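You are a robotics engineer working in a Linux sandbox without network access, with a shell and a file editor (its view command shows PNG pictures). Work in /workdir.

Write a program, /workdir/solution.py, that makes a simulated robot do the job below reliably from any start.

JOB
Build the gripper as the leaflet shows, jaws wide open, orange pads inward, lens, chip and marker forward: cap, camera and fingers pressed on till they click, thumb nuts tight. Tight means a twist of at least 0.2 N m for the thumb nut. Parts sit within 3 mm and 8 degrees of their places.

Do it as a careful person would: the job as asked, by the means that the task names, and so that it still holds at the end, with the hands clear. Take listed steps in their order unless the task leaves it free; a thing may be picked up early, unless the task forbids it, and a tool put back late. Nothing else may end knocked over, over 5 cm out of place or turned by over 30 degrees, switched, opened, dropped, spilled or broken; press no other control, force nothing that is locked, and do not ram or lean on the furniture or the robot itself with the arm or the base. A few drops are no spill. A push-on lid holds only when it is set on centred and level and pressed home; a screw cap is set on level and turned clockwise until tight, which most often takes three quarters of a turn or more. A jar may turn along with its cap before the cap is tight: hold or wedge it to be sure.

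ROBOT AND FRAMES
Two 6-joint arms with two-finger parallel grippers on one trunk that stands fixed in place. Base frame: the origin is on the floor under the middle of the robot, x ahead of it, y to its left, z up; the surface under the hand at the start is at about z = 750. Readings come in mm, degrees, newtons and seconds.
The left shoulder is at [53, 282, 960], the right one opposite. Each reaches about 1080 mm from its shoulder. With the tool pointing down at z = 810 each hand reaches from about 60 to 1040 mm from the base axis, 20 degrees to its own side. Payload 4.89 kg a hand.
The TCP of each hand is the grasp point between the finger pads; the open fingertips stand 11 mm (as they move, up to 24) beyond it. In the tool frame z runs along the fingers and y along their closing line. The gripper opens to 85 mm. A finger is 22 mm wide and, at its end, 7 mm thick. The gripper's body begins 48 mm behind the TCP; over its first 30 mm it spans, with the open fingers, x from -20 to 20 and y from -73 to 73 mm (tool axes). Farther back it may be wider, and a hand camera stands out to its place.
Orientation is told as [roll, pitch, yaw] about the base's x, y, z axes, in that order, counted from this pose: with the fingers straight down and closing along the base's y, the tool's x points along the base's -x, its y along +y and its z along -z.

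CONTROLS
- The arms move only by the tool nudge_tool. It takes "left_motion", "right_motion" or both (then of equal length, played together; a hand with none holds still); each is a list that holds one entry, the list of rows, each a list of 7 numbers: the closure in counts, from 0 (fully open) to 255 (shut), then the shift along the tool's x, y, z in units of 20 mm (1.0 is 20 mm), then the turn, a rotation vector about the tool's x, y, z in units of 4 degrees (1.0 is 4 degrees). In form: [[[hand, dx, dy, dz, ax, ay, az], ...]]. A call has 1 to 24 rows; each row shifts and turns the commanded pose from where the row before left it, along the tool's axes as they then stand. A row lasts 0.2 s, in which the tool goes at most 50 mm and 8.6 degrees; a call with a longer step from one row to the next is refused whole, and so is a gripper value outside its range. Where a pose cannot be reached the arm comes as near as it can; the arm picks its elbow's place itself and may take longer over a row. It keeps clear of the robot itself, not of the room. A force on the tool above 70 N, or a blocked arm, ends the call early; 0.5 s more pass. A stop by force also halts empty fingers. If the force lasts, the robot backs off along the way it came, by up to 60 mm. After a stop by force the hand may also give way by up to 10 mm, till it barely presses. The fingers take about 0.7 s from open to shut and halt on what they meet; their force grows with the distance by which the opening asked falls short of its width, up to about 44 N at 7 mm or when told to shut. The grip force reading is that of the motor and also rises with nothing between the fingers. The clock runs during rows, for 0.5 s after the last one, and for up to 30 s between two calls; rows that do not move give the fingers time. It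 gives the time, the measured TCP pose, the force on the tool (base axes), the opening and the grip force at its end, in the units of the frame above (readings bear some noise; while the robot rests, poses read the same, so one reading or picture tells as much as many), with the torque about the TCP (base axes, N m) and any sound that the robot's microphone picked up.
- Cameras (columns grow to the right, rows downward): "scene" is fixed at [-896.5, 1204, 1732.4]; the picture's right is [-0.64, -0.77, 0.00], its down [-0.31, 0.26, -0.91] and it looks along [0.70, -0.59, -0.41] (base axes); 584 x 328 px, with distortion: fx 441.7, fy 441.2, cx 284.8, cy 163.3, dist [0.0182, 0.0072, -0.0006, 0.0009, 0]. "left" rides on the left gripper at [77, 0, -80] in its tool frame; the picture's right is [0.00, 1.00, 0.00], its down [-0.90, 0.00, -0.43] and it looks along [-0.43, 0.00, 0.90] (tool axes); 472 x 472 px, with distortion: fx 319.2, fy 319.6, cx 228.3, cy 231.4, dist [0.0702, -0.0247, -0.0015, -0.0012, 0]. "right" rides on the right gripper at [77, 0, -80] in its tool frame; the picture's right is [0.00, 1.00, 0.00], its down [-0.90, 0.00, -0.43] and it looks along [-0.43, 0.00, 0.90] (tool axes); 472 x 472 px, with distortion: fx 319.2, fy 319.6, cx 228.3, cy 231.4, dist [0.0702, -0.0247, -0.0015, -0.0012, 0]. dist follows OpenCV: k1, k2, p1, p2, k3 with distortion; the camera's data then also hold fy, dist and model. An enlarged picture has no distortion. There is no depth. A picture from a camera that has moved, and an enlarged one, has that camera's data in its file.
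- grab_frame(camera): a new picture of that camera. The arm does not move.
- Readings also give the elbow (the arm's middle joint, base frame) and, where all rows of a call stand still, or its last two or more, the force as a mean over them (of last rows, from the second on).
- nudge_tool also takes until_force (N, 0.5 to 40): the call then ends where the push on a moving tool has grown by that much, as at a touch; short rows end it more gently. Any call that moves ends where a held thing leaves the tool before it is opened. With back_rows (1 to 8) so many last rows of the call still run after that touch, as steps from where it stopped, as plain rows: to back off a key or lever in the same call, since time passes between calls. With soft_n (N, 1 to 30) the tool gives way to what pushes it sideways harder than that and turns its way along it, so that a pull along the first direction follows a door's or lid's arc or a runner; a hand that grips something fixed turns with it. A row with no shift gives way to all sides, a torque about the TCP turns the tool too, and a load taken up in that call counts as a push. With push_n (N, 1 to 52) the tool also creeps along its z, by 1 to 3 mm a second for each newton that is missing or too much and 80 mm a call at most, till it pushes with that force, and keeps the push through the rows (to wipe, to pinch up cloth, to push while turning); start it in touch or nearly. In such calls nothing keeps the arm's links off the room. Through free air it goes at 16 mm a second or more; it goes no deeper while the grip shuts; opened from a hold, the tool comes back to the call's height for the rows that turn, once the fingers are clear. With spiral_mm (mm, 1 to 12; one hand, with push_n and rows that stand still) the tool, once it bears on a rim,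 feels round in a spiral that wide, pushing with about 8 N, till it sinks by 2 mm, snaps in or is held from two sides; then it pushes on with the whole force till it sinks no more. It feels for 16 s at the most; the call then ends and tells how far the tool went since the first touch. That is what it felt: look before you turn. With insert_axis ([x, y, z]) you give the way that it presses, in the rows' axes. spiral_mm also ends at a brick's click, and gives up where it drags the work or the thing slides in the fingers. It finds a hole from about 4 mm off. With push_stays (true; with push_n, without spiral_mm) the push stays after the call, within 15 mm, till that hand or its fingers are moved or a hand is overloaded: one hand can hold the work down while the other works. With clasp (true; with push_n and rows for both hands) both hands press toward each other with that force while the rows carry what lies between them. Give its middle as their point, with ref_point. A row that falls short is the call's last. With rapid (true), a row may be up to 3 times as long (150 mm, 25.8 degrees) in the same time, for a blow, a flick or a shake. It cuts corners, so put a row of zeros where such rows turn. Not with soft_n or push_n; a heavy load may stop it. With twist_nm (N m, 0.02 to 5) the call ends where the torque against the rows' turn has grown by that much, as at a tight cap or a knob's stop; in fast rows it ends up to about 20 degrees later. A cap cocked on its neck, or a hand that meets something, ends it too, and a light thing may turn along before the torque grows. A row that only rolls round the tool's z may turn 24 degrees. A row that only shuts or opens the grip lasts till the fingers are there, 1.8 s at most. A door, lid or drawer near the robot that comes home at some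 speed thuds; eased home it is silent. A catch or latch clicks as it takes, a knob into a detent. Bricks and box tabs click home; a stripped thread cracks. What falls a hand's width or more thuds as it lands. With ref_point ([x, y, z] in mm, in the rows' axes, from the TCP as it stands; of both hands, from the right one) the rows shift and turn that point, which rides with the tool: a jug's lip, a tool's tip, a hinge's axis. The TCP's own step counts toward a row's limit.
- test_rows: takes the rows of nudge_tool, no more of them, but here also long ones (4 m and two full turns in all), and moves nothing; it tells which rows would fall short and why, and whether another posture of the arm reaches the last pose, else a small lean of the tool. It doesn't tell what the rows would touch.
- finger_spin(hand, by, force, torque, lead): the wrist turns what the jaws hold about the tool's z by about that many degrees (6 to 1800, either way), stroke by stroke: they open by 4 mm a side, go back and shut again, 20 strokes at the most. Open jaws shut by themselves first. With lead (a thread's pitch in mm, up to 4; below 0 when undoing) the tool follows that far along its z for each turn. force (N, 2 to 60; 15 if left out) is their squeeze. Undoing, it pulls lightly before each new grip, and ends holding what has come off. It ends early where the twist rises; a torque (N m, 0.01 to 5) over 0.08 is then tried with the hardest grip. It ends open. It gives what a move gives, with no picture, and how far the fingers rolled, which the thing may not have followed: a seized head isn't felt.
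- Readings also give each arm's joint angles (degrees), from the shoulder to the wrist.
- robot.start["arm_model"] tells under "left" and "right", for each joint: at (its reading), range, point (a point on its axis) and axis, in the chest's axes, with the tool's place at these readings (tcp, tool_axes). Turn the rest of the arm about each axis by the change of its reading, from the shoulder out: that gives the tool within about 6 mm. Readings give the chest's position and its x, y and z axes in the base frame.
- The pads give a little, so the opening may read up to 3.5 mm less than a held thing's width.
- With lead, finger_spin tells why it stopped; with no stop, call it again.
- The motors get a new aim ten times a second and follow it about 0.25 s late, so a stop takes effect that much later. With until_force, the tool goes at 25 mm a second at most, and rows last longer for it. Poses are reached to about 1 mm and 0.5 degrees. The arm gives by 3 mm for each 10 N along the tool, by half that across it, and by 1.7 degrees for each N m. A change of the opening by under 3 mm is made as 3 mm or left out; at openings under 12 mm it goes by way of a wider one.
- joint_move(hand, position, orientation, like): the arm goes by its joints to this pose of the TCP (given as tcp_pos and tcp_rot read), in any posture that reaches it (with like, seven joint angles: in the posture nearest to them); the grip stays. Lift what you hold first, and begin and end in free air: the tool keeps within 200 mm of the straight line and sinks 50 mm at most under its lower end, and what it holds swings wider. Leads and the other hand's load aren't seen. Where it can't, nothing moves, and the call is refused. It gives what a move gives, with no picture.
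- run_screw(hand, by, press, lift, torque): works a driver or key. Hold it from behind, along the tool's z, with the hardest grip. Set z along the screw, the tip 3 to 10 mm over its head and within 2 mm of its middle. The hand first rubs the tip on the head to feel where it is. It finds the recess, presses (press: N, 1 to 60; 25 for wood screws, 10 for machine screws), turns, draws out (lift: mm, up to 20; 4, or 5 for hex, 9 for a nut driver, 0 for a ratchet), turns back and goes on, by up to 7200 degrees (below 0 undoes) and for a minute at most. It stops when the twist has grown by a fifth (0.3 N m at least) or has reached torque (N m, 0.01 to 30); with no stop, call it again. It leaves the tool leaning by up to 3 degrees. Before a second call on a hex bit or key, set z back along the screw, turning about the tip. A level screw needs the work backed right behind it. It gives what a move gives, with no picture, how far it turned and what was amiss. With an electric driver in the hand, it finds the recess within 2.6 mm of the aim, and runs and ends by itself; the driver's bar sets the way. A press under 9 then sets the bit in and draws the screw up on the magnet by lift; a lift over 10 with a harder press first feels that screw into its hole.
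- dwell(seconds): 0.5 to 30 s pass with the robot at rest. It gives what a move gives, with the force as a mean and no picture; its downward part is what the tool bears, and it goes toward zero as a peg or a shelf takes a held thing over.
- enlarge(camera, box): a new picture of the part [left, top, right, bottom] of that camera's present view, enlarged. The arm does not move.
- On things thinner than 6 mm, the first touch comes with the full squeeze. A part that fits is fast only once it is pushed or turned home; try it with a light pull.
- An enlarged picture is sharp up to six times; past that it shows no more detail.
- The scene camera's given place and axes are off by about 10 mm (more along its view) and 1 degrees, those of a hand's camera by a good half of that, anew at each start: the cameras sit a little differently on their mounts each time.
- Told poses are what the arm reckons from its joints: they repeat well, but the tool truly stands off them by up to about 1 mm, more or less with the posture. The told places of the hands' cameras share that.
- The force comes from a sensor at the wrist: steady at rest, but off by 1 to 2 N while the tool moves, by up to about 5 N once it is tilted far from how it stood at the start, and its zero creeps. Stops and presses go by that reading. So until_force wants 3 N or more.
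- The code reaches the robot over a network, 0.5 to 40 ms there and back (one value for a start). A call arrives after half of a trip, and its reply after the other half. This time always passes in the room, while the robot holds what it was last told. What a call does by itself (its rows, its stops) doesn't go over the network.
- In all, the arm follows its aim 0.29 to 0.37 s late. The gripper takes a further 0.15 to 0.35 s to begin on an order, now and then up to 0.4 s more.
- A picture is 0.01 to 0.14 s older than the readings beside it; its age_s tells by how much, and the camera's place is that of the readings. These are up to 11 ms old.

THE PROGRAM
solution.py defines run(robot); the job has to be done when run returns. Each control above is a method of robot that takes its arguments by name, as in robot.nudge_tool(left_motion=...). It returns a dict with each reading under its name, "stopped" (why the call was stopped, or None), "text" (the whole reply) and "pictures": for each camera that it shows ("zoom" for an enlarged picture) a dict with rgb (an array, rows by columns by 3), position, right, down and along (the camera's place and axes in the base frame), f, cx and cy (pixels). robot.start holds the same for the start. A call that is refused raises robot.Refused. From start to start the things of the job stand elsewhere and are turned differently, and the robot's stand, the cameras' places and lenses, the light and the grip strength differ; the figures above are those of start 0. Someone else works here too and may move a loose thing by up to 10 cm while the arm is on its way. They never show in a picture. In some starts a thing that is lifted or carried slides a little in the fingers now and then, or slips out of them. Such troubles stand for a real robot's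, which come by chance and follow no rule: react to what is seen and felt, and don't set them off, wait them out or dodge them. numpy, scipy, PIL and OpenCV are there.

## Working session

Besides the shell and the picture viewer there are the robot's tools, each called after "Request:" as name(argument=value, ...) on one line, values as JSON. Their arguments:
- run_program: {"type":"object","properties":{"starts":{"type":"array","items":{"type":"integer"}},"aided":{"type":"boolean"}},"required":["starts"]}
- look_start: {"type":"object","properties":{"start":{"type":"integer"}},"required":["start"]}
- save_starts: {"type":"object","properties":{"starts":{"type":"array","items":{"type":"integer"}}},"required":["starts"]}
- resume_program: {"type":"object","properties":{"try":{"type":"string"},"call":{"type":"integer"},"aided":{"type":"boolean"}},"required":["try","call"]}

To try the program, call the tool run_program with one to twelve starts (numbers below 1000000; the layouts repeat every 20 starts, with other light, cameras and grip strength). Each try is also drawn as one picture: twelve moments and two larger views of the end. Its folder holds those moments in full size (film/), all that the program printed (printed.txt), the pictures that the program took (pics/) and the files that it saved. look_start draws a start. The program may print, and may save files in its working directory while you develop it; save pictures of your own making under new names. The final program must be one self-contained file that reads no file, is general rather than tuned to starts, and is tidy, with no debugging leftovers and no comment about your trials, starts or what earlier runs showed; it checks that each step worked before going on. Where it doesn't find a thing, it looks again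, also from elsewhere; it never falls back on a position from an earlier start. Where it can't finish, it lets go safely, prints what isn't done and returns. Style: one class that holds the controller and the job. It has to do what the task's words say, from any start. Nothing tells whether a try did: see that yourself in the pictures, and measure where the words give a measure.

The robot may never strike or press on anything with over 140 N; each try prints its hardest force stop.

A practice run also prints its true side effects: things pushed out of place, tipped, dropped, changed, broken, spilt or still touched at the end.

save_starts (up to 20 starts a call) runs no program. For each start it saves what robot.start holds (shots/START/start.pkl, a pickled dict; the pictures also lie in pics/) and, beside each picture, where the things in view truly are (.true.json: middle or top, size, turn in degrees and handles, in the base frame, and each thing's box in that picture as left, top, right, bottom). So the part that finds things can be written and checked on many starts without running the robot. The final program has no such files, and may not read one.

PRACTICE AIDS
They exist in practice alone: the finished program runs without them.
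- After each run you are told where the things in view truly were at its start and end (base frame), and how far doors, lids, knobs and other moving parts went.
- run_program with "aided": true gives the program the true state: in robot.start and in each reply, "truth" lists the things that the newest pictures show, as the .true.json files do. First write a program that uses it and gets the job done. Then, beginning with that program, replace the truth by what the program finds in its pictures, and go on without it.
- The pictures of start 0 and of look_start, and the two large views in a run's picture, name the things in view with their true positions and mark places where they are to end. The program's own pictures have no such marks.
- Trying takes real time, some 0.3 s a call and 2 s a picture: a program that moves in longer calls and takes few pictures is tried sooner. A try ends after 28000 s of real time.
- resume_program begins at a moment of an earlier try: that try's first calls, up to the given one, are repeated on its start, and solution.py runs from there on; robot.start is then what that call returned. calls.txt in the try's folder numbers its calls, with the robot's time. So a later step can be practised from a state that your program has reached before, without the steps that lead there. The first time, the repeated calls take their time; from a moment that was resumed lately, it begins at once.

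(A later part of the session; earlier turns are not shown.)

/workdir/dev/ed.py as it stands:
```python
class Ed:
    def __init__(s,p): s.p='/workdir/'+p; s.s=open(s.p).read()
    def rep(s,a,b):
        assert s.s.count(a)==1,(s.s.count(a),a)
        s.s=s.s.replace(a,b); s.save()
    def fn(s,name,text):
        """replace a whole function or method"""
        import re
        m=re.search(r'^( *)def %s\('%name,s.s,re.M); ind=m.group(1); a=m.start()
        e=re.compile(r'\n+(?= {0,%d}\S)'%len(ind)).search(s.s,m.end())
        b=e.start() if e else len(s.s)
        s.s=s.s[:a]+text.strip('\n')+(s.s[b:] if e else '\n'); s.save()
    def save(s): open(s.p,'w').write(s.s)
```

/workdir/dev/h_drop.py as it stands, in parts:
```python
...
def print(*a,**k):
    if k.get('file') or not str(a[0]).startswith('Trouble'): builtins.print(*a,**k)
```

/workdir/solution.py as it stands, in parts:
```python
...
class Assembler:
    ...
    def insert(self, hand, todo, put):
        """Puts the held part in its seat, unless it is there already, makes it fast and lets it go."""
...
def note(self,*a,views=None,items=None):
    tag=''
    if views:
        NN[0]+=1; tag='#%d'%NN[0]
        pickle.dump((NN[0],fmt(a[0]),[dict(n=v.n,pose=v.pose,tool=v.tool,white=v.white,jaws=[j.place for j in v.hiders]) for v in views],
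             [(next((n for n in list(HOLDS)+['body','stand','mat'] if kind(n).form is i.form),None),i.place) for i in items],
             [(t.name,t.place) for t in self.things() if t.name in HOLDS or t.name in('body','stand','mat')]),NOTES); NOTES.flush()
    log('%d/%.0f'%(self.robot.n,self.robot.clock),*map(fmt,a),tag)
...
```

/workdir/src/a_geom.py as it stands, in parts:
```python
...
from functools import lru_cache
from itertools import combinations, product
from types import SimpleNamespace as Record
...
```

```bash
cd /workdir && cat src/b_parts.py
```

```text
# ------------------------------------------------------------------ the parts
# Each stands on its own origin with z up, as it does in the finished gripper.
# The body's x runs along the racks and its front, with the card holders, faces -y.

HALVES = np.eye(4), turned('z', 180)


def body_shape():
    solids = [rod(68, 0, 14, 'steel'), box(-85, 85, -52, 52, 14, 22, 'grey', 0.4),
              box(-10.6, 10.6, 52, 73.6, 24, 46, 'black', 0.4)]
    for half, side in product(HALVES, (1, -1)):
        solids += [box(21.7, 45, 13.2 * side, 21.7 * side, 22, 46, 'grey', 0.4, half),
                   box(26.3, 85, 29.4 * side, 52 * side, 46, 59, 'grey', 0.4, half),
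                   peg(2.5, 59, 66, 'steel', half @ pose((45, 37 * side, 0)))]
    for half in HALVES:
        solids += [box(-85, 85, 21.7, 52, 22, 46, 'grey', 0.4, half), box(45, 85, -21.7, 21.7, 22, 46, 'grey', 0.4, half),
                   box(76, 85, -29.4, 29.4, 46, 59, 'grey', 0.4, half), box(50, 76, -12.4, -9.7, 46, 50, 'grey', 0.4, half),
                   peg(3, 46, 78, 'steel', half @ pose((0, 37, 0)))]
    for holder in pose((-45, 0, 0)), pose((45, 0, 0)):
        solids.append(box(-24.8, 24.8, -60.9, -52, 14, 20, 'black', 0.4, holder))
        for side in 1, -1:
            solids += [box(20.75 * side, 24.8 * side, -60.9, -52, 20, 46, 'black', 0.4, holder),
                       box(16.8 * side, 20.75 * side, -60.9, -57.8, 20, 46, 'black', 0.4, holder)]
    return shape(solids, [box(-6.45, 6.45, 56.55, 69.45, 30, 46)], 1.5)


def motor_shape():
    outline = [(i * a, j * b) for i, j in product((1, -1), repeat=2) for a, b in ((21, 17.6), (17.6, 21))]
    return shape([prism(outline, 0, 5, 'steel', 0.3), prism(outline, 5, 19, 'black'), prism(outline, 19, 24, 'steel', 0.3),
                  box(-4, 4, -4, 4, 24, 36.5, 'steel', 0.3), peg(3, 36.5, 45, 'steel')])


def roller_shape():
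    return shape([rod(7.9, 0, 12.4, 'steel', 0.3)], [rod(3.3, 0, 12.4)], 0.7)


def pinion_shape():
    tooth = [(10, -1.57), (14.6, -1.57), (17.3, -0.5), (17.3, 0.5), (14.6, 1.57), (10, 1.57)]
    teeth = [prism(tooth, 0, 12, 'gold', 0, turned('z', 30 * k)) for k in range(12)]
    return shape([rod(11.6, 0, 12, 'gold')] + teeth, [box(-4.6, 4.6, -4.6, 4.6, 0, 12)])


def rack_shape():
    tooth = [(-2.7, 18.4), (2.7, 18.4), (0.67, 12.8), (-0.67, 12.8)]
    teeth = [prism(tooth, 0, 12, 'beige', 0, pose((7.854 * k - 74.77, 0, 0))) for k in range(8)]
    return shape([box(-77, 12, 18.4, 28.3, 0, 12, 'beige', 0.4), box(-12, 12, -9, 18.4, 0, 12, 'beige', 0.4),
                  box(-6, 6, -6, 6, 12, 32, 'beige', 1.0)] + teeth)


def cover_shape():
    holes = [rod(radius, 0, 9.8, at=pose((x, 0, 0))) for radius, x in ((3.3, -45), (3.9, 0), (3.3, 45))]
    return shape([box(-60, 60, -14, 14, 0, 9.8, 'black', 0.3)], holes)


def cap_shape():
    return shape([rod(10.5, 0, 7, 'red', 0.3), rod(10.5, 7, 14, 'red', 1.5)], [rod(3.25, 0, 10.5)], 0.7)


def nut_shape():
    return shape([rod(13.3, 5, 15, 'gold'), rod(8, 0, 5, 'gold')], [rod(3.2, 0, 15)], 0.7)


def camera_shape():
    lens = rod(8, 10, 16, 'black', 0.3, pose((0, 0, 75), turned('x', 90)[:3, :3]))
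    return shape([box(-6, 6, -6, 6, 0, 62, 'black', 0.4), box(-17, 17, -10, 10, 62, 88, 'white', 2.5), lens])


def plate(colour):
    outline = [(-17.5, 0), (17.5, 0), (20, 2.5), (20, 54), (-20, 54), (-20, 2.5)]
    return prism(outline, -2, 2, colour, 0.3, turned('x', 90))


def tile_shape():
    return shape([plate('yellow'), box(-15, 15, -2.1, -2, 20.5, 50.5, 'white'), box(-12, 12, -2.2, -2.1, 23.5, 47.5, 'print')])


def card_shape():
    return shape([plate('green'), box(-8, 8, -4.5, -2, 26, 42, 'black'), box(-13, 2, -4.8, -2, 11, 19, 'steel')])


def finger_shape():
    outline = [(-11, 21.4), (11, 21.4), (11, 26.8), (1, 52), (-17, 52), (-17, 44)]
    return shape([box(-11, 11, -11, 11, 0, 21.4, 'blue', 0.8), prism(outline, -11, 11, 'blue', 0.8, turned('x', 90)),
                  box(-12, -4, -7, 7, 52, 72, 'blue', 1.0)], [box(-6.5, 6.5, -6.5, 6.5, 0, 21)])


def tip_shape():
    return shape([box(-8.4, 8.4, -11.4, 11.4, 0, 21, 'black', 0.6), box(-8.4, 8.4, -11.3, 11.3, 21, 31.8, 'black', 2),
                  box(-11.7, -8.4, -10.5, 10.5, 1, 32, 'orange', 0.3), box(-8.4, -4, -10.5, 10.5, 31.8, 32, 'orange')],
                 [box(-4.5, 4.5, -7.5, 7.5, 0, 20)], 0.7)


def stand_shape():
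    return shape([box(-10.6, 10.6, -10.6, 10.6, 0, 14, 'black', 0.4)], [box(-6.6, 6.6, -6.6, 6.6, 0, 14)])


@lru_cache(None)
def rails_shape():
    """The rails on the mat between which a card stands."""
    return shape([box(-15, 15, 2.6 * side, 7.5 * side, 0, 11, 'black') for side in (1, -1)], spacing=2)


def mat_shape():
    return shape([box(-120, 120, -120, 120, 0, 8, 'mat')], spacing=4)


@lru_cache(None)
def jaw_shape():
    """One finger of the robot, from the middle of its pad's end; the pad faces -y."""
    knuckle = [(0, -37.5), (14, -36), (31, -45), (31, -64), (0, -64)]
    return shape([box(-11, 11, 0, 7, -37.5, 0, 'pad', 0.5), box(-7.5, 7.5, 7, 13.5, -37.5, -5, 'black'),
                  solid([(x, y, z) for x in (-15, 15) for y, z in knuckle], 'black')])


@lru_cache(None)
def palm_shape():
    """The rest of the hand, with its camera and the wrist, in the tool frame."""
    links = [solid(apply(half, [(x, y, z) for x in (-15, 15) for y, z in ((28, -22), (28, -48), (66, -48))])) for half in HALVES]
    return shape(links + [box(-20, 20, -73, 73, -90, -48), box(-64, 0, -22, 22, -130, -76), rod(42, -330, -78),
                          box(0, 100, -22, 22, -125, -66)], spacing=6)


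def turns(count, flips=False):
    """The poses that leave a part looking the same: turns about z, and maybe the same upside down."""
    return [turned('z', 360 * k / count) @ turned('x', flip) for k in range(count) for flip in ((0, 180) if flips else (0,))]


def leaning(*angles):
    return [(np.sin(a), 0, np.cos(a)) for a in np.radians(angles)]


SIDES = [(1, 0, 0), (-1, 0, 0), (0, 1, 0), (0, -1, 0)]
AXES = SIDES + [(0, 0, 1), (0, 0, -1)]


def across(*bearings):
    return [(np.cos(a), np.sin(a), 0) for a in np.radians(bearings)]


@lru_cache(None)
def kind(name):
    """A kind of thing: its shape, its symmetries, and which of its ways may point up when it lies about."""
    build, symmetries, rests = {
        'body': (body_shape, turns(1), leaning(0)),
        'mat': (mat_shape, turns(4), leaning(0)),
        'stand': (stand_shape, turns(4), leaning(0)),
        'motor': (motor_shape, turns(4), leaning(0, 90, 145)),
        'roller': (roller_shape, turns(24, True), leaning(0, 40, 90)),
        'pinion': (pinion_shape, turns(4, True), leaning(0, 30)),
        'rack': (rack_shape, turns(1), leaning(0) + [(0, -1, 0), (0.3, 0.3, -1), (0, 1, 0)]),
        'cover': (cover_shape, turns(2, True), leaning(0) + [(0, 1, 0)]),
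        'cap': (cap_shape, turns(24), leaning(0, 25, 45, 90, 140, 180)),
        'nut': (nut_shape, turns(24), leaning(0, 25, 45, 90, 140, 180)),
        'camera': (camera_shape, turns(1), SIDES[:2] + [(0, 1, 0.15), (0, -1, 0.06)] + leaning(0)),
        'tile': (tile_shape, turns(1), leaning(0) + SIDES[2:]),
        'card': (card_shape, turns(1), leaning(0) + SIDES[2:]),
        'finger': (finger_shape, turns(1), SIDES[2:] + [(1, 0, 0.2), (-1, 0, 0.3)] + leaning(0)),
        'tip': (tip_shape, turns(1), leaning(0, 180, 45, -45) + SIDES + [(0, 1, 1), (0, -1, 1)]),
    }[name]
    form = build()
    centre = pose(UP * form.middle[2])
    return Record(form=form, symmetries=[centre @ turn @ inverse(centre) for turn in symmetries], rests=unit(rests),
                  usual=4 if name in ('camera', 'finger') else 1, round=len(symmetries) >= 24, fixed=name in ('body', 'mat'))


def flipped(axis, height):
    return pose(UP * height) @ turned(axis, 180) @ pose(-UP * height)


# Other poses of a part that a picture may be taken for.
LOOK_ALIKES = {
    'rack': [pose((7.854, 0, 0)), pose((-7.854, 0, 0))],
    'cap': [flipped('x', 7)],
    'nut': [flipped('x', 7.5), flipped('x', 10)],
    'camera': [turned('z', yaw) for yaw in (90, 180, 270)],
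    'tile': [flipped(axis, 27) for axis in 'xyz'],
    'card': [flipped(axis, 27) for axis in 'xyz'],
    'tip': [flipped('x', 16)]}

PLATES = 'tile', 'card'

# Where a part can be held, the best way first: the point between the pads, their closing line and the width.
PLATE_HOLDS = ([((0, 0, 50), (0, 1, 0), 4)] + [((0, y, z), (1, 0, 0), 40) for z in (44, 20) for y in (1.5, -1.5)]
               + [((0, y, 27), UP, 54) for y in (1.5, -1.5)] + [((x, 0, z), (0, 1, 0), 4) for x, z in ((16, 44), (-16, 44), (0, 4))])
HOLDS = {
    'motor': [((0, 0, 16), (0, 1, 0), 42)],
    'roller': [((0, 0, 6.2), (0, 1, 0), 15.8), ((0, 0, 6.2), UP, 12.4)],
    'pinion': [((0, 0, 6), line, 33.7) for line in across(15, 45, 75)] + [((0, 0, 6), UP, 12)],
    'rack': [((0, 0, 22), (0, 1, 0), 12), ((0, 0, 22), (1, 0, 0), 12), ((0, 4, 6), (1, 0, 0), 24), ((0, 9.65, 6), (0, 1, 0), 37.3),
             ((-30, 20.5, 6), (0, 1, 0), 15.5), ((-30, 23, 6), UP, 12)],
    'cover': [((x, 0, 4.9), (0, 1, 0), 28) for x in (0, 20)] + [((20, 0, 4.9), UP, 9.8), ((48, 0, 4.9), (0, 1, 0), 28)],
    'cap': [((0, 0, 7), (0, 1, 0), 21), ((0, 0, 7), UP, 14)],
    'nut': [((0, 0, 10), (0, 1, 0), 26.6), ((0, 0, 7.5), UP, 15)],
    'camera': [((0, 0, 76), (1, 0, 0), 34), ((0, -3, 76), (0, 1, 0), 26)]
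              + [((0, 0, z), line, 12) for z in (45, 18) for line in across(0, 90)],
    'tile': PLATE_HOLDS,
    'card': PLATE_HOLDS,
    'finger': [((-5, 0, 42), (0, 1, 0), 22), ((-8, 0, 63), (1, 0, 0), 8), ((0, 0, 12), (1, 0, 0), 22),
               ((-3.7, 0, 36), unit((3, 0, 1)), 22.3)],
    'tip': [((0, 0, 18), (0, 1, 0), 22.8), ((-1.65, 0, 18), (1, 0, 0), 20.1)]}


def step(label, name, carrier, position, entry, yaw=0, click=False, early=0, short=0):
    """A part's seat on what carries it.

    entry is how deep it goes in, early how far above the seat it is let go,
    and short how far above the seat a light push may leave it.
    """
    return Record(label=label, name=name, carrier=carrier, seat=pose(position) @ turned('z', yaw),
                  entry=entry, click=click, early=early, short=max(short, early, 2 * click))


STEPS = [
    step('motor', 'motor', 'body', (0, 0, 22), 24),
    step('front roller', 'roller', 'body', (0, -37, 46), 32),
    step('rear roller', 'roller', 'body', (0, 37, 46), 32),
    step('pinion', 'pinion', 'motor', (0, 0, 24), 21),
    step('front rack', 'rack', 'body', (-63, 0, 46), 13, yaw=180),
    step('rear rack', 'rack', 'body', (63, 0, 46), 13),
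    step('front cover', 'cover', 'body', (0, -37, 59), 19),
    step('rear cover', 'cover', 'body', (0, 37, 59), 19),
    step('cap', 'cap', 'motor', (0, 0, 36.5), 8.5, click=True),
    step('front nut', 'nut', 'body', (0, -37, 68.8), 9.2, short=5.5),
    step('rear nut', 'nut', 'body', (0, 37, 68.8), 9.2, short=5.5),
    step('camera', 'camera', 'body', (0, 63, 30), 16, click=True),
    step('driver card', 'card', 'body', (45, -54.9, 20), 26, early=5),
    step('marker tile', 'tile', 'body', (-45, -54.9, 20), 26, early=5),
    step('left finger', 'finger', 'front rack', (0, 0, 12), 20, click=True),
    step('right finger', 'finger', 'rear rack', (0, 0, 12), 20, click=True),
    step('left fingertip', 'tip', 'left finger', (-8, 0, 52), 20, short=1),
    step('right fingertip', 'tip', 'right finger', (-8, 0, 52), 20, short=1)]

# How far each fingertip stands from the body's middle when the jaws are wide open.
WIDE_OPEN = 55

# The parts that stay in sight on the finished gripper.
EXPOSED = 'cap', 'nut', 'camera', 'card', 'tile', 'finger', 'tip'
```

```bash
cd /workdir && python3 - <<'E'
import sys; sys.path.insert(0,'dev')
from ed import Ed
import re
print([ (f, len(re.findall('combinations', open(f).read()))) for f in __import__('glob').glob('src/*.py')])
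E
cat > dev/final.py <<'E'
"""src without the notes -> dev/final_sol.py (and solution.py with 'install'); lists unused names."""
import sys,glob,ast,re,builtins
src=''.join(open(f).read() for f in sorted(glob.glob('/workdir/src/*.py')))
src=''.join(l for l in src.splitlines(True) if not l.lstrip().startswith('self.note('))
assert 'note' not in src
open('/workdir/dev/final_sol.py','w').write(src)
tree=ast.parse(src)
loads={n.id for n in ast.walk(tree) if isinstance(n,ast.Name) and isinstance(n.ctx,ast.Load)}
attrs={n.attr for n in ast.walk(tree) if isinstance(n,ast.Attribute) and isinstance(n.ctx,ast.Load)}
strings={n.value for n in ast.walk(tree) if isinstance(n,ast.Constant) and isinstance(n.value,str)}
for n in ast.walk(tree):
    if isinstance(n,(ast.Import,ast.ImportFrom)):
        for a in n.names:
            if (a.asname or a.name) not in loads: print('unused import',a.name)
    if isinstance(n,ast.FunctionDef):
        if n.name not in loads|attrs|{'run','__init__'}: print('unused def',n.name)
        used={m.id for m in ast.walk(n) if isinstance(m,ast.Name) and isinstance(m.ctx,ast.Load)}|{m.target.id for m in ast.walk(n) if isinstance(m,ast.AugAssign) and isinstance(m.target,ast.Name)}
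        for m in ast.walk(n):
            if isinstance(m,ast.Name) and isinstance(m.ctx,ast.Store) and m.id not in used and m.id!='_': print('unused local',n.name,m.id)
        for a in n.args.args:
            if a.arg not in used and a.arg!='self': print('unused arg',n.name,a.arg)
    if isinstance(n,ast.Call) and getattr(n.func,'id','')=='Record':
        for k in n.keywords:
            if k.arg not in attrs|strings: print('unused field',k.arg,n.lineno)
    if isinstance(n,ast.Attribute) and isinstance(n.ctx,ast.Store) and n.attr not in attrs|strings: print('unused attr',n.attr,n.lineno)
for n in tree.body:
    if isinstance(n,ast.Assign):
        for t in ast.walk(n):
            if isinstance(t,ast.Name) and isinstance(t.ctx,ast.Store) and t.id.isupper() and t.id not in loads: print('unused const',t.id)
stores={n.id for n in ast.walk(tree) if isinstance(n,ast.Name) and isinstance(n.ctx,ast.Store)}|{n.name for n in ast.walk(tree) if isinstance(n,(ast.FunctionDef,ast.ClassDef))}|{a.arg for n in ast.walk(tree) if isinstance(n,ast.arguments) for a in n.args+n.kwonlyargs+[x for x in (n.vararg,n.kwarg) if x]}|{(a.asname or a.name) for n in ast.walk(tree) if isinstance(n,(ast.Import,ast.ImportFrom)) for a in n.names}|{n.name for n in ast.walk(tree) if isinstance(n,ast.ExceptHandler)}
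print('undefined',loads-stores-set(dir(builtins)))
L=src.splitlines()
print(len(L),'lines; longest',max(map(len,L)),'; over 130:',sum(len(l)>130 for l in L),'; over 140:',sum(len(l)>140 for l in L))
if 'install' in sys.argv: open('/workdir/solution.py','w').write(src)
E
python3 dev/final.py; awk 'length>138 {print FILENAME":"FNR": "length}' dev/final_sol.py | head -30
```

```text
[('src/d_robot.py', 0), ('src/a_geom.py', 1), ('src/c_vision.py', 0), ('src/b_parts.py', 0), ('src/e_job.py', 0), ('src/c_vision2.py', 0)]
unused import combinations
undefined set()
2066 lines; longest 145 ; over 130: 22 ; over 140: 2
dev/final_sol.py:1478: 139
dev/final_sol.py:1480: 145
dev/final_sol.py:1483: 140
dev/final_sol.py:1579: 140
dev/final_sol.py:1876: 141
```

```bash
cd /workdir && cat src/c_vision.py; sed -n 1,120p src/c_vision2.py
```

```text
# ------------------------------------------------------------------ pictures

MOUNT = pose((77, 0, -80), np.array([[0, 1, 0], [-0.9026, 0, -0.4305], [-0.4305, 0, 0.9026]]).T)


def picture(data, mount=MOUNT, shift=(0, 0, 0), white=None, told=MOUNT):
    """A hand camera's picture without distortion.

    mount is the camera's true pose on the hand and told the one that its data are reckoned with,
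    shift the error of the arm's told place and white the table's colour in this camera.
    """
    rgb, f, centre = data['rgb'], data['f'], np.array([data['cx'], data['cy']])
    if 'dist' in data:
        lens, ideal = (np.array([[f, 0, centre[0]], [0, fy, centre[1]], [0, 0, 1]]) for fy in (data['fy'], f))
        maps = cv2.initUndistortRectifyMap(lens, np.array(data['dist']), None, ideal, rgb.shape[1::-1], cv2.CV_32F)
        rgb = cv2.remap(rgb, *maps, cv2.INTER_CUBIC, borderMode=cv2.BORDER_REPLICATE)
    u, _, vt = np.linalg.svd(np.array([data['right'], data['down'], data['along']]).T)
    tool = pose(np.add(data['position'], shift), u @ vt) @ inverse(told)
    return Record(rgb=rgb, f=f, centre=centre, size=np.array(rgb.shape[1::-1]), tool=tool, pose=tool @ mount, hiders=[],
                  white=white, soft=cv2.GaussianBlur(rgb, (0, 0), 1.0),
                  tone=cv2.GaussianBlur(np.log(rgb.astype(np.float32) + 30), (0, 0), 0.8))


def project(view, points):
    local = (points - view.pose[:3, 3]) @ view.pose[:3, :3]
    return view.centre + view.f * local[..., :2] / np.maximum(local[..., 2:], 1)


def on_level(view, pixels, z):
    """The points at a height that lie behind the pixels."""
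    flat = (np.asarray(pixels, float) - view.centre) / view.f
    rays = np.concatenate([flat, np.ones_like(flat[..., :1])], axis=-1) @ view.pose[:3, :3].T
    return view.pose[:3, 3] + rays * (z - view.pose[2, 3]) / rays[..., 2:]


def shows(view, pixels, margin=3):
    return np.all((pixels >= margin) & (pixels <= view.size - 1 - margin), axis=-1)


def sample(image, pixels):
    pixels = pixels.astype(np.float32)
    return cv2.remap(image, pixels[..., 0], pixels[..., 1], cv2.INTER_LINEAR, borderMode=cv2.BORDER_REPLICATE)


def in_sight(view, points, hiders):
    """Which points are in the picture and behind none of the hiders."""
    eye, keep = view.pose[:3, 3], shows(view, project(view, points))
    ray = unit(eye - points)
    for other in list(hiders) + view.hiders:
        towards = middle_of(other) - points
        near = keep & (np.linalg.norm(towards - ray * dot(towards, ray).clip(0)[:, None], axis=1) < other.form.radius)
        if near.any():
            back = inverse(other.place)
            keep[near] = ~hides(other.form, apply(back, points[near] + 0.5 * ray[near]), apply(back, eye))
    return keep


def edge_steps(view, form, place, reach, hiders, limit):
    """A shape's edges in a picture, each with the steps in tone within reach (mm) of it."""
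    points, across, blur = edges_from(form, apply(inverse(place), view.pose[:3, 3]), limit)
    keep = in_sight(view, apply(place, points), hiders)
    if keep.sum() < 8:
        return None
    points, world = points[keep], apply(place, points[keep])
    pixels = project(view, world)
    normals = unit(project(view, world + 0.1 * across[keep] @ place[:3, :3].T) - pixels)
    scale = view.f / apply(inverse(view.pose), world)[:, 2]
    half = int(np.ceil(max(reach * np.median(scale), 2))) + 2
    along = np.arange(-half, half + 1)
    line = pixels[:, None] + along[None, :, None] * normals[:, None]
    profile = sum(sample(view.tone, line + k * normals[:, None, ::-1] * [1, -1]) for k in (-1.3, 0, 1.3)) / 3
    slope = np.linalg.norm(profile[:, 2:] - profile[:, :-2], axis=2) / 2
    before, here, after = slope[:, :-2], slope[:, 1:-1], slope[:, 2:]
    peaks = np.where((here > before) & (here >= after) & shows(view, line[:, 2:-2], 1), here, 0)
    best = np.argsort(-peaks, axis=1)[:, :4]
    fraction = 0.5 * (before - after) / np.minimum(before - 2 * here + after, -1e-9)
    strength = np.take_along_axis(peaks, best, 1)
    return Record(view=view, points=points, pixels=pixels, normals=normals, scale=scale, strength=strength, share=keep.mean(),
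                  steps=along[2:-2][best] + np.take_along_axis(fraction, best, 1).clip(-0.5, 0.5),
                  clear=strength ** 2 / (strength ** 2 + 0.025 ** 2), blur=np.hypot(0.5 / scale, blur[keep]),
                  ways=np.c_[normals, -dot(normals, pixels - view.centre) / view.f] @ view.pose[:3, :3].T)


def matches(edges, world, width):
    """Misfits (mm) of the edge points, moved to world, to their likeliest steps, and how good these are."""
    moved = dot(project(edges.view, world) - edges.pixels, edges.normals)
    misfit = (edges.steps - moved[:, None]) / edges.scale[:, None]
    fitness = edges.clear * np.exp(-0.5 * misfit ** 2 / (width ** 2 + edges.blur[:, None] ** 2))
    best = np.arange(len(misfit)), (fitness * edges.strength ** 0.3).argmax(1)
    return misfit[best], fitness[best]


def slid(views, form, place, shifts, hiders=()):
    """The place, moved by one of the shifts, where a shape's edges lie best on those of the pictures, with a score."""
    scores = np.zeros(len(shifts))
    for edges in filter(None, (edge_steps(view, form, place, 0, hiders, 600) for view in views)):
        tone = cv2.GaussianBlur(edges.view.tone.mean(2), (0, 0), 1.0)
        slopes = np.dstack([cv2.Sobel(tone, cv2.CV_32F, 1 - k, k) / 8 for k in (0, 1)])
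        for k in range(0, len(shifts), 300):
            pixels = project(edges.view, apply(place, edges.points) + shifts[k:k + 300, None])
            power = dot(sample(slopes, pixels), edges.normals) ** 2
            scores[k:k + 300] += np.mean(shows(edges.view, pixels) * power / (power + 0.015 ** 2), axis=1)
    return Record(place=pose(shifts[scores.argmax()]) @ place, score=scores.max())


def refine(views, form, place, widths, hiders=(), trust=(30, 30), play=0.2, limit=400, frame=np.eye(4)):
    """Fits a shape's edges to pictures, in rounds that allow the given misfits (mm).

    trust is how far the first place may be off (mm and degrees, or six such along the
    axes of frame), play how far each camera's place may be. The score runs from 0 to 1,
    as does the share of the edges that nothing hides.
    """
    spread = np.repeat(trust, 6 // len(trust)) * np.repeat([1, np.pi / 180], 3)
    axes = np.kron(np.eye(2), frame[:3, :3])
    prior = np.diag(np.full(6 + 3 * len(views), play ** -2.0))
    prior[:6, :6] = axes @ np.diag(spread ** -2.0) @ axes.T
    first, shifts, found = place, np.zeros((len(views), 3)), []
    for width in widths:
        found = [(i, edge_steps(view, form, place, 2 * width + 0.7, hiders, limit)) for i, view in enumerate(views)]
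        found = [(i, edges) for i, edges in found if edges]
        for _ in range(3):
            middle = apply(place, form.middle)
            normal, pull = prior.copy(), -prior @ np.r_[change(first, place, form.middle), shifts.ravel()]
            for i, edges in found:
                world = apply(place, edges.points)
                misfit, fitness = matches(edges, world + shifts[i], width)
                weight = 25 / len(world) * fitness / (width ** 2 + edges.blur ** 2)
                slopes = np.c_[edges.ways, np.cross(world - middle, edges.ways), edges.ways]
                index = np.r_[0:6, 6 + 3 * i:9 + 3 * i]
                normal[np.ix_(index, index)] += slopes.T @ (slopes * weight[:, None])
                pull[index] += slopes.T @ (weight * misfit)
            step = np.linalg.solve(normal, pull)
            place, shifts = nudged(place, step[:6], middle), shifts + step[6:].reshape(-1, 3)
    fitness = [matches(edges, apply(place, edges.points) + shifts[i], 0.25)[1] for i, edges in found]
    return Record(place=place, score=np.concatenate(fitness).mean() if fitness else 0.0,
                  share=sum(edges.share for _, edges in found) / max(1, len(views)))


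def hand_eye(views, fits, place):
    """The camera's pose on the hand, and the pose of a thing that it was fitted to from several sides."""
    seen = [inverse(view.pose) @ fit.place for view, fit in zip(views, fits)]
    weights = np.repeat([1 / 0.4, 1 / np.radians(0.08)], 3)

    def misfits(x):
        mount, thing = nudged(MOUNT, x[:6]), nudged(place, x[6:])
        return np.concatenate([weights * change(thing, view.tool @ mount @ one, 50 * UP) for view, one in zip(views, seen)])

    best = least_squares(misfits, np.zeros(12), x_scale=np.tile(1 / weights, 2), loss='soft_l1').x
    return nudged(MOUNT, best[:6]), nudged(place, best[6:])


def reading_errors(views):
    """How the TCP's readings differ from the pictures' tool poses: by a bias in the base's axes and an offset in the tool's."""
    slopes = [np.c_[np.eye(3), view.tool[:3, :3]] for view in views] + [np.diag([0.5] * 3 + [0.05] * 3)]
    misfits = [view.reading - view.tool[:3, 3] for view in views] + [np.zeros(6)]
    bias, offset = np.split(np.linalg.lstsq(np.vstack(slopes), np.concatenate(misfits), rcond=None)[0], 2)
    return bias, offset * (np.linalg.norm(offset) > 0.5)


def calibration(views, form, rough):
    """Calibrates a camera on pictures of the body, whose front and back the rough place may confuse."""
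    shifts = np.mgrid[-30:31:2, -30:31:2, -30:31:7.5].reshape(3, -1).T
    starts = [[slid([view], form, rough @ half, shifts @ view.pose[:3, :3].T).place for view in views] for half in HALVES]
    turned_fits = [[refine([view], form, place, (3, 2, 1, 0.5, 0.3), play=0.001, limit=800) for view, place in zip(views, places)]
                   for places in starts]
    fits = max(turned_fits, key=lambda fits: sum(fit.score for fit in fits))
    good = sorted(range(len(views)), key=lambda k: -fits[k].score)[:max(3, sum(fit.score > 0.5 for fit in fits))]
    mount, place = hand_eye([views[k] for k in good], [fits[k] for k in good], fits[good[0]].place)
    for widths in (3, 1.5, 0.8, 0.4), (0.8, 0.4, 0.2, 0.15):
        for view in views:
            view.pose = view.tool @ mount
        fits = [refine([view], form, place, widths, play=0.001, limit=1500) for view in views]
        mount, place = hand_eye(views, fits, place)
    return Record(mount=mount, place=place, score=min(refine([view], form, place, (0.2,), trust=(0.3, 0.1)).score for view in views))


# ------------------------------------------------------------------ finding things

TABLE = 750.0
CELL = 0.75

# A colour: log(R / G) and log(B / G) against the table, how far these vary, and the range of log brightness.
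PALETTE = {
    'red': (0.79, -0.02, 0.22, 0.15, -2.0, -0.1), 'orange': (0.58, -0.68, 0.18, 0.2, -2.0, -0.1),
    'gold': (0.1, -0.58, 0.12, 0.2, -1.8, 0.6), 'yellow': (0.14, -0.82, 0.1, 0.3, -2.1, 0.4),
    'green': (-0.48, -0.22, 0.25, 0.13, -2.5, 0.1), 'blue': (-0.4, 0.53, 0.16, 0.15, -2.0, 0.0),
    'black': (-0.06, 0.07, 0.1, 0.1, -4.0, -1.05), 'grey': (-0.07, 0.09, 0.045, 0.045, -1.8, -0.2),
    'steel': (-0.06, 0.055, 0.06, 0.05, -1.2, 0.6), 'beige': (-0.01, -0.07, 0.045, 0.04, -1.3, 0.3),
    'white': (-0.02, 0.0, 0.06, 0.06, -1.1, 0.4), 'mat': (-0.13, 0.1, 0.04, 0.05, -1.05, -0.4),
    'print': (-0.01, 0.0, 0.06, 0.06, -3.0, 0.2)}


def table_colour(views):
    """The log colour of the table, which makes up most of what is bright in the pictures."""
    logs = np.log(np.vstack([cv2.blur(view.rgb, (5, 5))[::6, ::6].reshape(-1, 3) for view in views]) + 8.0)
    return np.median(logs[logs.mean(1) > np.percentile(logs.mean(1), 85) - 0.15], axis=0)


def likeness(rgb, white, colour):
    """How well pixels agree with a colour of the palette, from 0 to 1. A burnt-out channel may be brighter than it reads."""
    red, blue, red_spread, blue_spread, darkest, lightest = PALETTE[colour]
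    levels = np.log(rgb + np.float32(8)) - np.float32(white + (red, 0, blue))
    burnt = (np.minimum(rgb, rgb[..., 1:2]) > 236) & (rgb[..., 2:] < 236)
    r, g, b = np.moveaxis(np.where(burnt, levels.max(-1, keepdims=True), levels), -1, 0)
    light = (np.log(rgb + np.float32(8)) - np.float32(white)).mean(-1)
    return np.exp(-0.5 * (((r - g) / red_spread) ** 2 + ((b - g) / blue_spread) ** 2
                          + ((light - light.clip(darkest, lightest)) / 0.12) ** 2))


def face_score(views, form, place, hiders=()):
    """How well the pictures show a shape's faces at a place: in their colours and free of other edges."""
    alike, plain = [np.zeros(1)], [np.ones(3)]
    for view in views:
        eye = apply(inverse(place), view.pose[:3, 3])
        points, colours = faces_from(form, eye, 300)
        keep = in_sight(view, apply(place, points), hiders)
        if keep.any():
            pixels, colours = project(view, apply(place, points[keep])), colours[keep]
            rgb = sample(view.soft, pixels[None])[0]
            alike += [likeness(rgb[colours == colour], view.white, colour) for colour in set(colours)]
            scale = view.f / np.linalg.norm(eye - form.middle)
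            apart = cKDTree(project(view, apply(place, edges_from(form, eye, 1500)[0]))).query(pixels)[0]
            around = sample(view.tone, pixels[:, None] + ring(1.0, 4))[(apart > 1.8 + 0.9 * scale) & (colours != 'print')]
            plain.append(1 / (1 + (np.linalg.norm(around[:, :2] - around[:, 2:], axis=(1, 2)) / 0.14) ** 4))
    return np.sqrt(np.concatenate(alike).mean() * max(0.2, np.concatenate(plain).mean()))


def ground_plan(view, middle, half, floor=TABLE + 4):
    """A picture laid out on a level square, as maps of its edges, by direction, and of its colours.

    floor is the height at which the parts are taken to lie.
    """
    axis = np.arange(-half, half, CELL)
    x, y = np.meshgrid(middle[0] + axis, middle[1] + axis)
    pixels = np.float32([project(view, np.c_[xs, ys, np.full_like(xs, middle[2])]) for xs, ys in zip(x, y)])
    full = np.uint8(255) * shows(view, pixels)
    tone = cv2.GaussianBlur(sample(view.tone, pixels), (0, 0), 0.7)
    along_x, along_y = (cv2.Sobel(tone, cv2.CV_32F, *order) / 8 for order in ((1, 0), (0, 1)))
    cosine, sine = dot(along_x, along_x) - dot(along_y, along_y), 2 * dot(along_x, along_y)
    power = np.hypot(cosine, sine)
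    maps = {k: np.uint8(full * (cosine * a + sine * b).clip(0) ** 2 / (power ** 2 + 0.04 ** 4)) for k, (a, b) in enumerate(ring(1, 8))}
    rgb = sample(view.soft, pixels)
    maps.update({colour: np.uint8(full * likeness(rgb, view.white, colour)) for colour in PALETTE})
    return Record(view=view, corner=np.array([x[0, 0], y[0, 0], middle[2]]), floor=floor, maps=maps, stacks={})


def ways_up(name):
    """Directions all round a kind of part, some 20 degrees apart, but none that its symmetries repeat."""
    ups = []
    for up in np.vstack([kind(name).rests, unit(list(product((0, 1, -1, 0.4, -0.4), repeat=3))[1:])]):
        if all(angle(same[:3, :3] @ up, other) > 17 for same in kind(name).symmetries for other in ups):
            ups.append(up)
    return ups


@lru_cache(None)
def templates(name, tumbled=False):
    """For each way of lying on the level, or each way up at all: the part's edges and colours as seen from above, in all turns.

    A standing plate shows little from straight above, so it is also seen from a little in front and behind.
    """
    part, out = kind(name), []
    form = part.form
    stride = int(np.clip(round(form.radius / 10), 2, 6))
    sights = [(up, up) for up in (ways_up(name) if tumbled else part.rests)]
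    for up, sight in sights + [(UP, unit((0, side, 3))) for side in (1, -1) if name in PLATES]:
        lying = aligning(up, UP)
        eye = form.middle + 300 * sight
        (edge, across, _), (face, colours) = edges_from(form, eye, 4000), faces_from(form, eye, 1000)
        centre = np.r_[apply(lying, face).mean(0)[:2], apply(lying, form.corners)[:, 2].min()]
        lying = pose(-centre) @ lying
        key = 'orange' if 'orange' in colours else colours[np.linalg.norm(apply(lying, face)[:, :2], axis=1).argmin()]
        some_edges, some_faces = thinned(np.arange(len(edge)), 64), thinned(np.arange(len(face)), 32)
        period = 360 / sum(angle(same[:3, :3] @ up, up) < 1 for same in part.symmetries)
        count = int(np.ceil(np.radians(period) * form.radius / (1.2 * stride * CELL)))
        poses = [turned('z', period * k / count) @ lying for k in range(count)]
        points = np.array([apply(turn, np.vstack([edge[some_edges], face[some_faces]])) for turn in poses])
        ways = np.array([across[some_edges] @ turn[:3, :3].T for turn in poses])
        layers = np.c_[np.round(np.arctan2(ways[..., 1], ways[..., 0]) * 8 / np.pi).astype(int) % 8,
                       np.tile([8 + list(PALETTE).index(colour) for colour in colours[some_faces]], (count, 1))]
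        out.append(Record(poses=poses, points=points, layers=layers, edges=len(some_edges), key=key, stride=stride))
    return out


def guesses(plan, name, within=np.inf, tumbled=False):
    """Likely places of a kind of part in a ground plan, no farther than so much from its middle, with scores."""
    out, margin = [], 40
    for template in templates(name, tumbled):
        stride, step = template.stride, template.stride * CELL
        if stride not in plan.stacks:
            spread = np.ones((stride + 1 | 1,) * 2, np.uint8)
            layers = [layer if key in PALETTE else cv2.dilate(layer, spread) for key, layer in plan.maps.items()]
            plan.stacks[stride] = np.pad(np.array(layers)[:, ::stride, ::stride], [(0, 0)] + [(margin, margin)] * 2)
        stack = plan.stacks[stride]
        size = stack.shape[1]
        near = np.ones((int(14 / step) | 1,) * 2, np.uint8)
```

```bash
cd /workdir && sed -n 121,340p src/c_vision2.py
```

```text
        cells = np.argwhere(cv2.dilate(stack[list(plan.maps).index(template.key)], near) > 130)[:, ::-1]
        cells = cells[np.linalg.norm(cells - size / 2, axis=1) * step < within]
        if not len(cells):
            continue
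        eye, heights = plan.view.pose[:3, 3], template.points[0, :, 2] + plan.floor
        spots = plan.corner[:2] + (cells - margin) * step
        growth = (eye[2] - plan.corner[2]) / (eye[2] - heights)
        parallax = np.round((spots - eye[:2])[:, None] * (growth[:, None] - 1) / step).astype(np.int32)
        starts = ((cells[:, None] + parallax) @ [1, size]).astype(np.int32)
        offsets = np.round(template.points[..., :2] * growth[:, None] / step).astype(int) @ [1, size] + template.layers * size ** 2
        scores = np.zeros((len(offsets), len(cells)))
        for k, offset in enumerate(offsets.astype(np.int32)):
            n = template.edges
            colour = stack.take(starts[:, n:] + offset[n:], mode='clip').mean(1) / 255
            fair = np.flatnonzero(colour > 0.3)
            scores[k, fair] = np.sqrt(colour[fair]) * stack.take(starts[fair, :n] + offset[:n], mode='clip').mean(1) / 255
        for _ in range(5):
            k, best = np.unravel_index(scores.argmax(), scores.shape)
            if scores[k, best] > 0.2:
                out.append((scores[k, best], pose((*spots[best], plan.floor)) @ template.poses[k]))
            alike = np.linalg.norm(template.points[..., :2] - template.points[k, :, :2], axis=2).mean(1) < 0.25 * kind(name).form.radius
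            scores[np.ix_(alike, np.linalg.norm(spots - spots[best], axis=1) < 6)] = 0
    return sorted(out, key=lambda guess: -guess[0])


def appraised(views, name, place, widths, hiders=(), mats=None, **options):
    """A part fitted to pictures, with a merit that counts its edges and faces and, given the mats, how it rests."""
    part, odds = kind(name), 1
    fit = refine(views, part.form, place, widths, hiders, **options)
    faces = face_score(views, part.form, fit.place, hiders)
    merit = fit.score * faces * min(1, fit.share / 0.3)
    if mats is not None:
        merit *= 1 if len(views) > 1 or part.fixed else 0.5
        least, most = (height_over_floor(apply(fit.place, part.form.edges.point), mats, grown) for grown in (3, -3))
        merit /= 1 + (np.clip(0, least, most) / 8) ** 2
        ups = np.array([fit.place[2, :3] @ same[:3, :3] for same in part.symmetries])
        odds = 0.9 if angle(part.rests[:part.usual, None], ups).min() > 20 else 1
    return Record(name=name, form=part.form, place=fit.place, merit=merit * odds, faces=faces, odds=odds)


def best_of(fits):
    return max(fits, key=lambda fit: fit.merit)


def likeliest(fit, fitted, favour=1):
    """Of a fit, with so much favour, and the fits of its look-alikes, the one that is borne out best. The faces count most."""
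    others = [fitted(fit.place @ slip) for slip in LOOK_ALIKES.get(fit.name, [])]
    return max([fit] + others, key=lambda one: one.merit / one.odds * one.faces ** 2 * (favour if one is fit else 1))


def intrusion(part, things):
    """The share of a part's skin that lies well inside other things."""
    faces = part.form.faces
    points = apply(part.place, thinned(faces.point - 1.5 * faces.normal, 200))
    return np.any([owner(thing.form, apply(inverse(thing.place), points)) >= 0 for thing in things], axis=0).mean()


def overlap(a, b):
    """The share of the smaller thing that lies on the other, seen from above."""
    if np.linalg.norm((middle_of(a) - middle_of(b))[:2]) > a.form.radius + b.form.radius:
        return 0.0
    hulls = [cv2.convexHull(np.float32(apply(thing.place, thing.form.corners)[:, :2])) for thing in (a, b)]
    return cv2.intersectConvexConvex(*hulls)[0] / min(map(cv2.contourArea, hulls))


def nearest(name, place, wanted):
    """Of the poses in which a part looks the same, the one that is nearest to a wanted one."""
    best = max((place @ same for same in kind(name).symmetries), key=lambda other: np.sum(other[:3, :3] * wanted[:3, :3]))
    if kind(name).round:
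        best[:3, :3] = aligning(wanted[:3, 2], best[:3, 2])[:3, :3] @ wanted[:3, :3]
    return best


def mismatch(name, place, wanted):
    return gap(nearest(name, place, wanted), wanted, kind(name).form.middle)


def height_over_floor(points, mats, grown=0):
    """How far the lowest of the points lies above the table or the mat under it."""
    floor = np.full(len(points), TABLE)
    for mat in mats:
        floor[np.abs(apply(inverse(mat.place), points)[:, :2]).max(1) < 120 + grown] += 8
    return (points[:, 2] - floor).min()


def rested(form, place, mats):
    return lifted(place, -height_over_floor(apply(place, form.edges.point), mats))


def sharpest(views, point):
    """The three views, each from another place, that show a point best."""
    best = []
    for view in sorted(views, key=lambda view: np.linalg.norm(view.pose[:3, 3] - point) / view.f):
        if shows(view, project(view, point), 12) and all(gap(view.pose, other.pose)[0] > 10 for other in best):
            best.append(view)
    return best[:3]


def borne_out(name, views, place, hiders, mats):
    """A rough place of a kind of part, fitted to the views that show it best."""
    trust = (10, 10, 0.5, 0.1, 0.1, 10) if kind(name).fixed else (6, 15)
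    return appraised(sharpest(views, apply(place, kind(name).form.middle)), name, place, (2.5, 1.5, 1, 0.6, 0.4), hiders, mats,
                     trust=trust, play=0.4, limit=250)


def find(name, plans, views, mats=(), within=np.inf, tries=6, hiders=(), taken=(), wanted=0):
    """The best fits of a kind of part to the views, from guesses in the ground plans that lie on nothing taken.

    The search goes on beyond so many tries while fewer good fits than wanted have turned up.
    """
    form, fits, good, tried = kind(name).form, [], [], []
    for _, place in sorted((guess for plan in plans for guess in guesses(plan, name, within)), key=lambda guess: -guess[0]):
        if len(tried) >= (tries if len(good) >= wanted else 70):
            break
        guess = Record(form=form, place=rested(form, place, mats))
        if (any(overlap(guess, other) > 0.6 for other in list(taken) + good * (len(tried) >= tries))
                or any(np.all(np.less(mismatch(name, guess.place, other), (5, 20))) for other in tried)):
            continue
        tried.append(guess.place)
        fit = borne_out(name, views, guess.place, hiders, mats)
        fits.append(fit)
        if fit.merit > 0.4 and all(overlap(fit, other) < 0.4 for other in good):
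            good.append(fit)
    return sorted(fits, key=lambda fit: -fit.merit)


def body_among(squares):
    """The body, roughly, from the wide pictures of the middle of the table."""
    fits = [fit for square in squares if abs(square.place[1]) < 300
            for fit in find('body', [ground_plan(square.wide, (*square.place, TABLE + 50), 250)], [square.wide], tries=4)]
    if not fits:
        raise RuntimeError('the body is not in sight')
    return best_of(fits)


def tried_out(name, views, point, mats, hiders):
    """The best fit of a kind of part at a point, begun from every way that it may lie there."""
    form = kind(name).form
    lyings = np.vstack([thinned(np.array(template.poses), 12) for template in templates(name)])
    return best_of(appraised(views, name, rested(form, pose(point) @ lying, mats), (3, 2, 1.2, 0.7, 0.4), hiders, mats,
                             trust=(6, 15), limit=150) for lying in lyings)


def fallen(name, views, point, half, levels, hiders):
    """Fits of a kind of part that may lie any way up at one of the levels, near a point. The first view is from above."""
    form, fits = kind(name).form, []
    plans = [ground_plan(views[0], (*point[:2], TABLE + level + 8), half, TABLE + level) for level in levels]
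    likely = sorted((guess for plan in plans for guess in guesses(plan, name, tumbled=True)), key=lambda guess: -guess[0])
    for _, place in likely[:40 * len(levels)]:
        ray = unit(views[0].pose[:3, 3] - apply(place, form.middle))
        place = slid(views, form, place, np.outer(np.arange(-20, 21, 1.5), ray)).place
        fits.append(appraised(views, name, place, (3, 2, 1.2, 0.7, 0.4), hiders, trust=(6, 15), limit=200))
    return sorted(fits, key=lambda fit: -fit.merit)


def shared_points(a, b):
    """The points well above the table that two pictures share, from their features."""
    finder = cv2.SIFT_create()
    (keys_a, looks_a), (keys_b, looks_b) = (finder.detectAndCompute(view.rgb, None) for view in (a, b))
    if min(len(keys_a), len(keys_b)) < 2:
        return np.zeros((0, 3))
    pairs = [best for best, second in cv2.BFMatcher().knnMatch(looks_a, looks_b, k=2) if best.distance < 0.8 * second.distance]
    eye_a, eye_b = a.pose[:3, 3], b.pose[:3, 3]
    ray_a = unit(on_level(a, np.reshape([keys_a[pair.queryIdx].pt for pair in pairs], (-1, 2)), TABLE) - eye_a)
    ray_b = unit(on_level(b, np.reshape([keys_b[pair.trainIdx].pt for pair in pairs], (-1, 2)), TABLE) - eye_b)
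    normal = np.cross(ray_a, ray_b)
    met = eye_a + ray_a * (dot(np.cross(eye_b - eye_a, ray_b), normal) / (dot(normal, normal) + 1e-9))[:, None]
    return met[(np.abs(unit(normal) @ (eye_b - eye_a)) < 3) & (np.abs(met[:, 2] - TABLE - 220) < 160)]


def leaflet_board(views):
    """The leaning board with the leaflet, as a list of obstacles."""
    points = np.vstack([shared_points(a, b) for a, b in zip(views, views[1:])])
    if len(points) < 30:
        return []
    a, b, c = points[np.random.default_rng(0).integers(len(points), size=(3, 500))]
    normals = unit(np.cross(b - a, c - a))
    on_plane = (np.abs(points @ normals.T - dot(normals, a)) < 4) & (np.abs(normals[:, 0]) > 0.5)
    points = points[on_plane[:, on_plane.sum(0).argmax()]]
    if len(points) < 30:
        return []
    middle = points.mean(0)
    back = np.linalg.svd(points - middle)[2][2]
    back *= np.sign(back[0])
    side = unit(np.cross(UP, back))
    place = pose(middle, np.c_[back, side, np.cross(back, side)])
    _, along, upward = np.sort(apply(inverse(place), points), axis=0).T
    along = max(np.split(along, np.flatnonzero(np.diff(along) > 60) + 1), key=len)
    form = shape([box(0, 120, along[0] - 35, along[-1] + 35, (TABLE - 5 - middle[2]) / place[2, 2], upward[-2] + 40)], spacing=40)
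    return [Record(name='leaflet', form=form, place=place)]


def outlines(view, things, mats, margin):
    """A mask over the things in a picture and along the rims of the mats, wider than these by a margin in pixels."""
    mask = np.zeros(view.tone.shape[:2], np.uint8)
    for thing in things + view.hiders:
        cv2.fillConvexPoly(mask, cv2.convexHull(np.int32(project(view, apply(thing.place, thing.form.corners)))), 1)
    for mat, z in product(mats, (0, 4, 8)):
        rim = np.c_[ring(120 * 2 ** 0.5, 8)[1::2], np.full(4, z)]
        cv2.polylines(mask, [np.int32(project(view, apply(mat.place, rim)))], True, 1)
    return cv2.dilate(mask, np.ones((int(2 * margin) | 1,) * 2, np.uint8))


def strays(views, things, mats, middle, half):
    """The spots in a rectangle where the pictures show something small that is none of the things."""
    axes = [np.arange(-reach, reach) + centre for centre, reach in zip(middle, half)]
    floor = np.stack(np.meshgrid(*axes, TABLE + 8), axis=-1)[:, :, 0]
    edges, seen = np.zeros((2, *floor.shape[:2]), np.float32)
    for view in views:
        scale, pixels = view.f / (view.pose[2, 3] - TABLE), np.float32([project(view, row) for row in floor])
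        tone = cv2.GaussianBlur(sample(view.tone, pixels), (0, 0), np.sqrt(max(0.1, 2.5 - 0.8 / scale ** 2)))
        power = sum(dot(slope, slope) for slope in (cv2.Sobel(tone, cv2.CV_32F, k, 1 - k) / 8 for k in (0, 1)))
        unknown = shows(view, pixels) & (sample(outlines(view, things, mats, 2.5 * scale), pixels) == 0)
        edges += unknown * power / (power + 0.04 ** 2)
        seen += unknown
    busy = cv2.GaussianBlur(edges / np.maximum(seen, 2), (0, 0), 5)
    beside = [np.roll(busy, way, (0, 1)) + np.roll(busy, -way, (0, 1)) for way in ring(25, 24)[:12].astype(int)]
    lone = busy - np.max(beside, axis=0) / 2
    peaks = (lone == cv2.dilate(lone, np.ones((31, 31), np.uint8))) & (lone > 0.1)
    return [Record(point=point, merit=merit) for point, merit in zip(floor[peaks], lone[peaks])]
```

```bash
cd /workdir && sed -i 's/^from itertools import combinations, product/from itertools import product/' src/a_geom.py && python3 dev/final.py && awk 'length>132 {print FNR": "$0}' dev/final_sol.py
```

```text
undefined set()
2066 lines; longest 145 ; over 130: 22 ; over 140: 2
440:                + [((0, y, 27), UP, 54) for y in (1.5, -1.5)] + [((x, 0, z), (0, 1, 0), 4) for x, z in ((16, 44), (-16, 44), (0, 4))])
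669:     return Record(mount=mount, place=place, score=min(refine([view], form, place, (0.2,), trust=(0.3, 0.1)).score for view in views))
736:     maps = {k: np.uint8(full * (cosine * a + sine * b).clip(0) ** 2 / (power ** 2 + 0.04 ** 4)) for k, (a, b) in enumerate(ring(1, 8))}
812:             alike = np.linalg.norm(template.points[..., :2] - template.points[k, :, :2], axis=2).mean(1) < 0.25 * kind(name).form.radius
1421:         plans = [ground_plan(square.wide, (*square.place, TABLE + 8), 330) for square in squares if 150 < abs(square.place[1]) < 300]
1478:         spots = [Record(name=name, form=form, place=rested(form, pose(stray.point), mats), merit=stray.merit / 2) for stray in self.strays]
1480:         for lead in sorted([lead for lead in self.leads if lead.name == name] + spots, key=lambda lead: -lead.merit / (1 + self.failures(lead))):
1483:         return sorted(self.named(name), key=lambda part: (self.failures(part), angle(part.place[:3, 2], UP) // 30, -part.merit)) + leads[:6]
1503:                 best = best_of([best] + [fitted(slid(views, form, place, shifts, hiders).place, (4, 3, 2, 1.2)) for place in tipped])
1523:                 fits = fallen(name, views, point, radius + 20, (4,), hiders)[:3] + [tried_out(name, views, middle_of(best), mats, hiders)]
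1579:         troubles = sum(np.linalg.norm((tool - other)[:3, 3]) < 12 and np.sum(tool[:3, :3] * other[:3, :3]) > 2.93 for other in self.shunned)
1753:         fit = appraised([view], part.name, part.place, (1.2, 0.6, 0.3, 0.2), self.hiders(part), trust=(1.2, 1.2, 0.4, 0.5, 0.5, 1.5))
1772:             arm.load = Record(name=part.name, form=part.form, place=inverse(tool) @ planned @ inverse(grasp.tool), width=self.width(hand),
1876:         self.travel(hand, next((lifted(start, up) for up in range(10, 90, 10) if self.free(hand, lifted(start, up), 10)), lifted(start, 90)))
1987:             return appraised(views, part.name, place, (2, 1.2, 0.6, 0.3, 0.2), self.hiders(part), trust=(3, 4), play=0.1, limit=1000)
```

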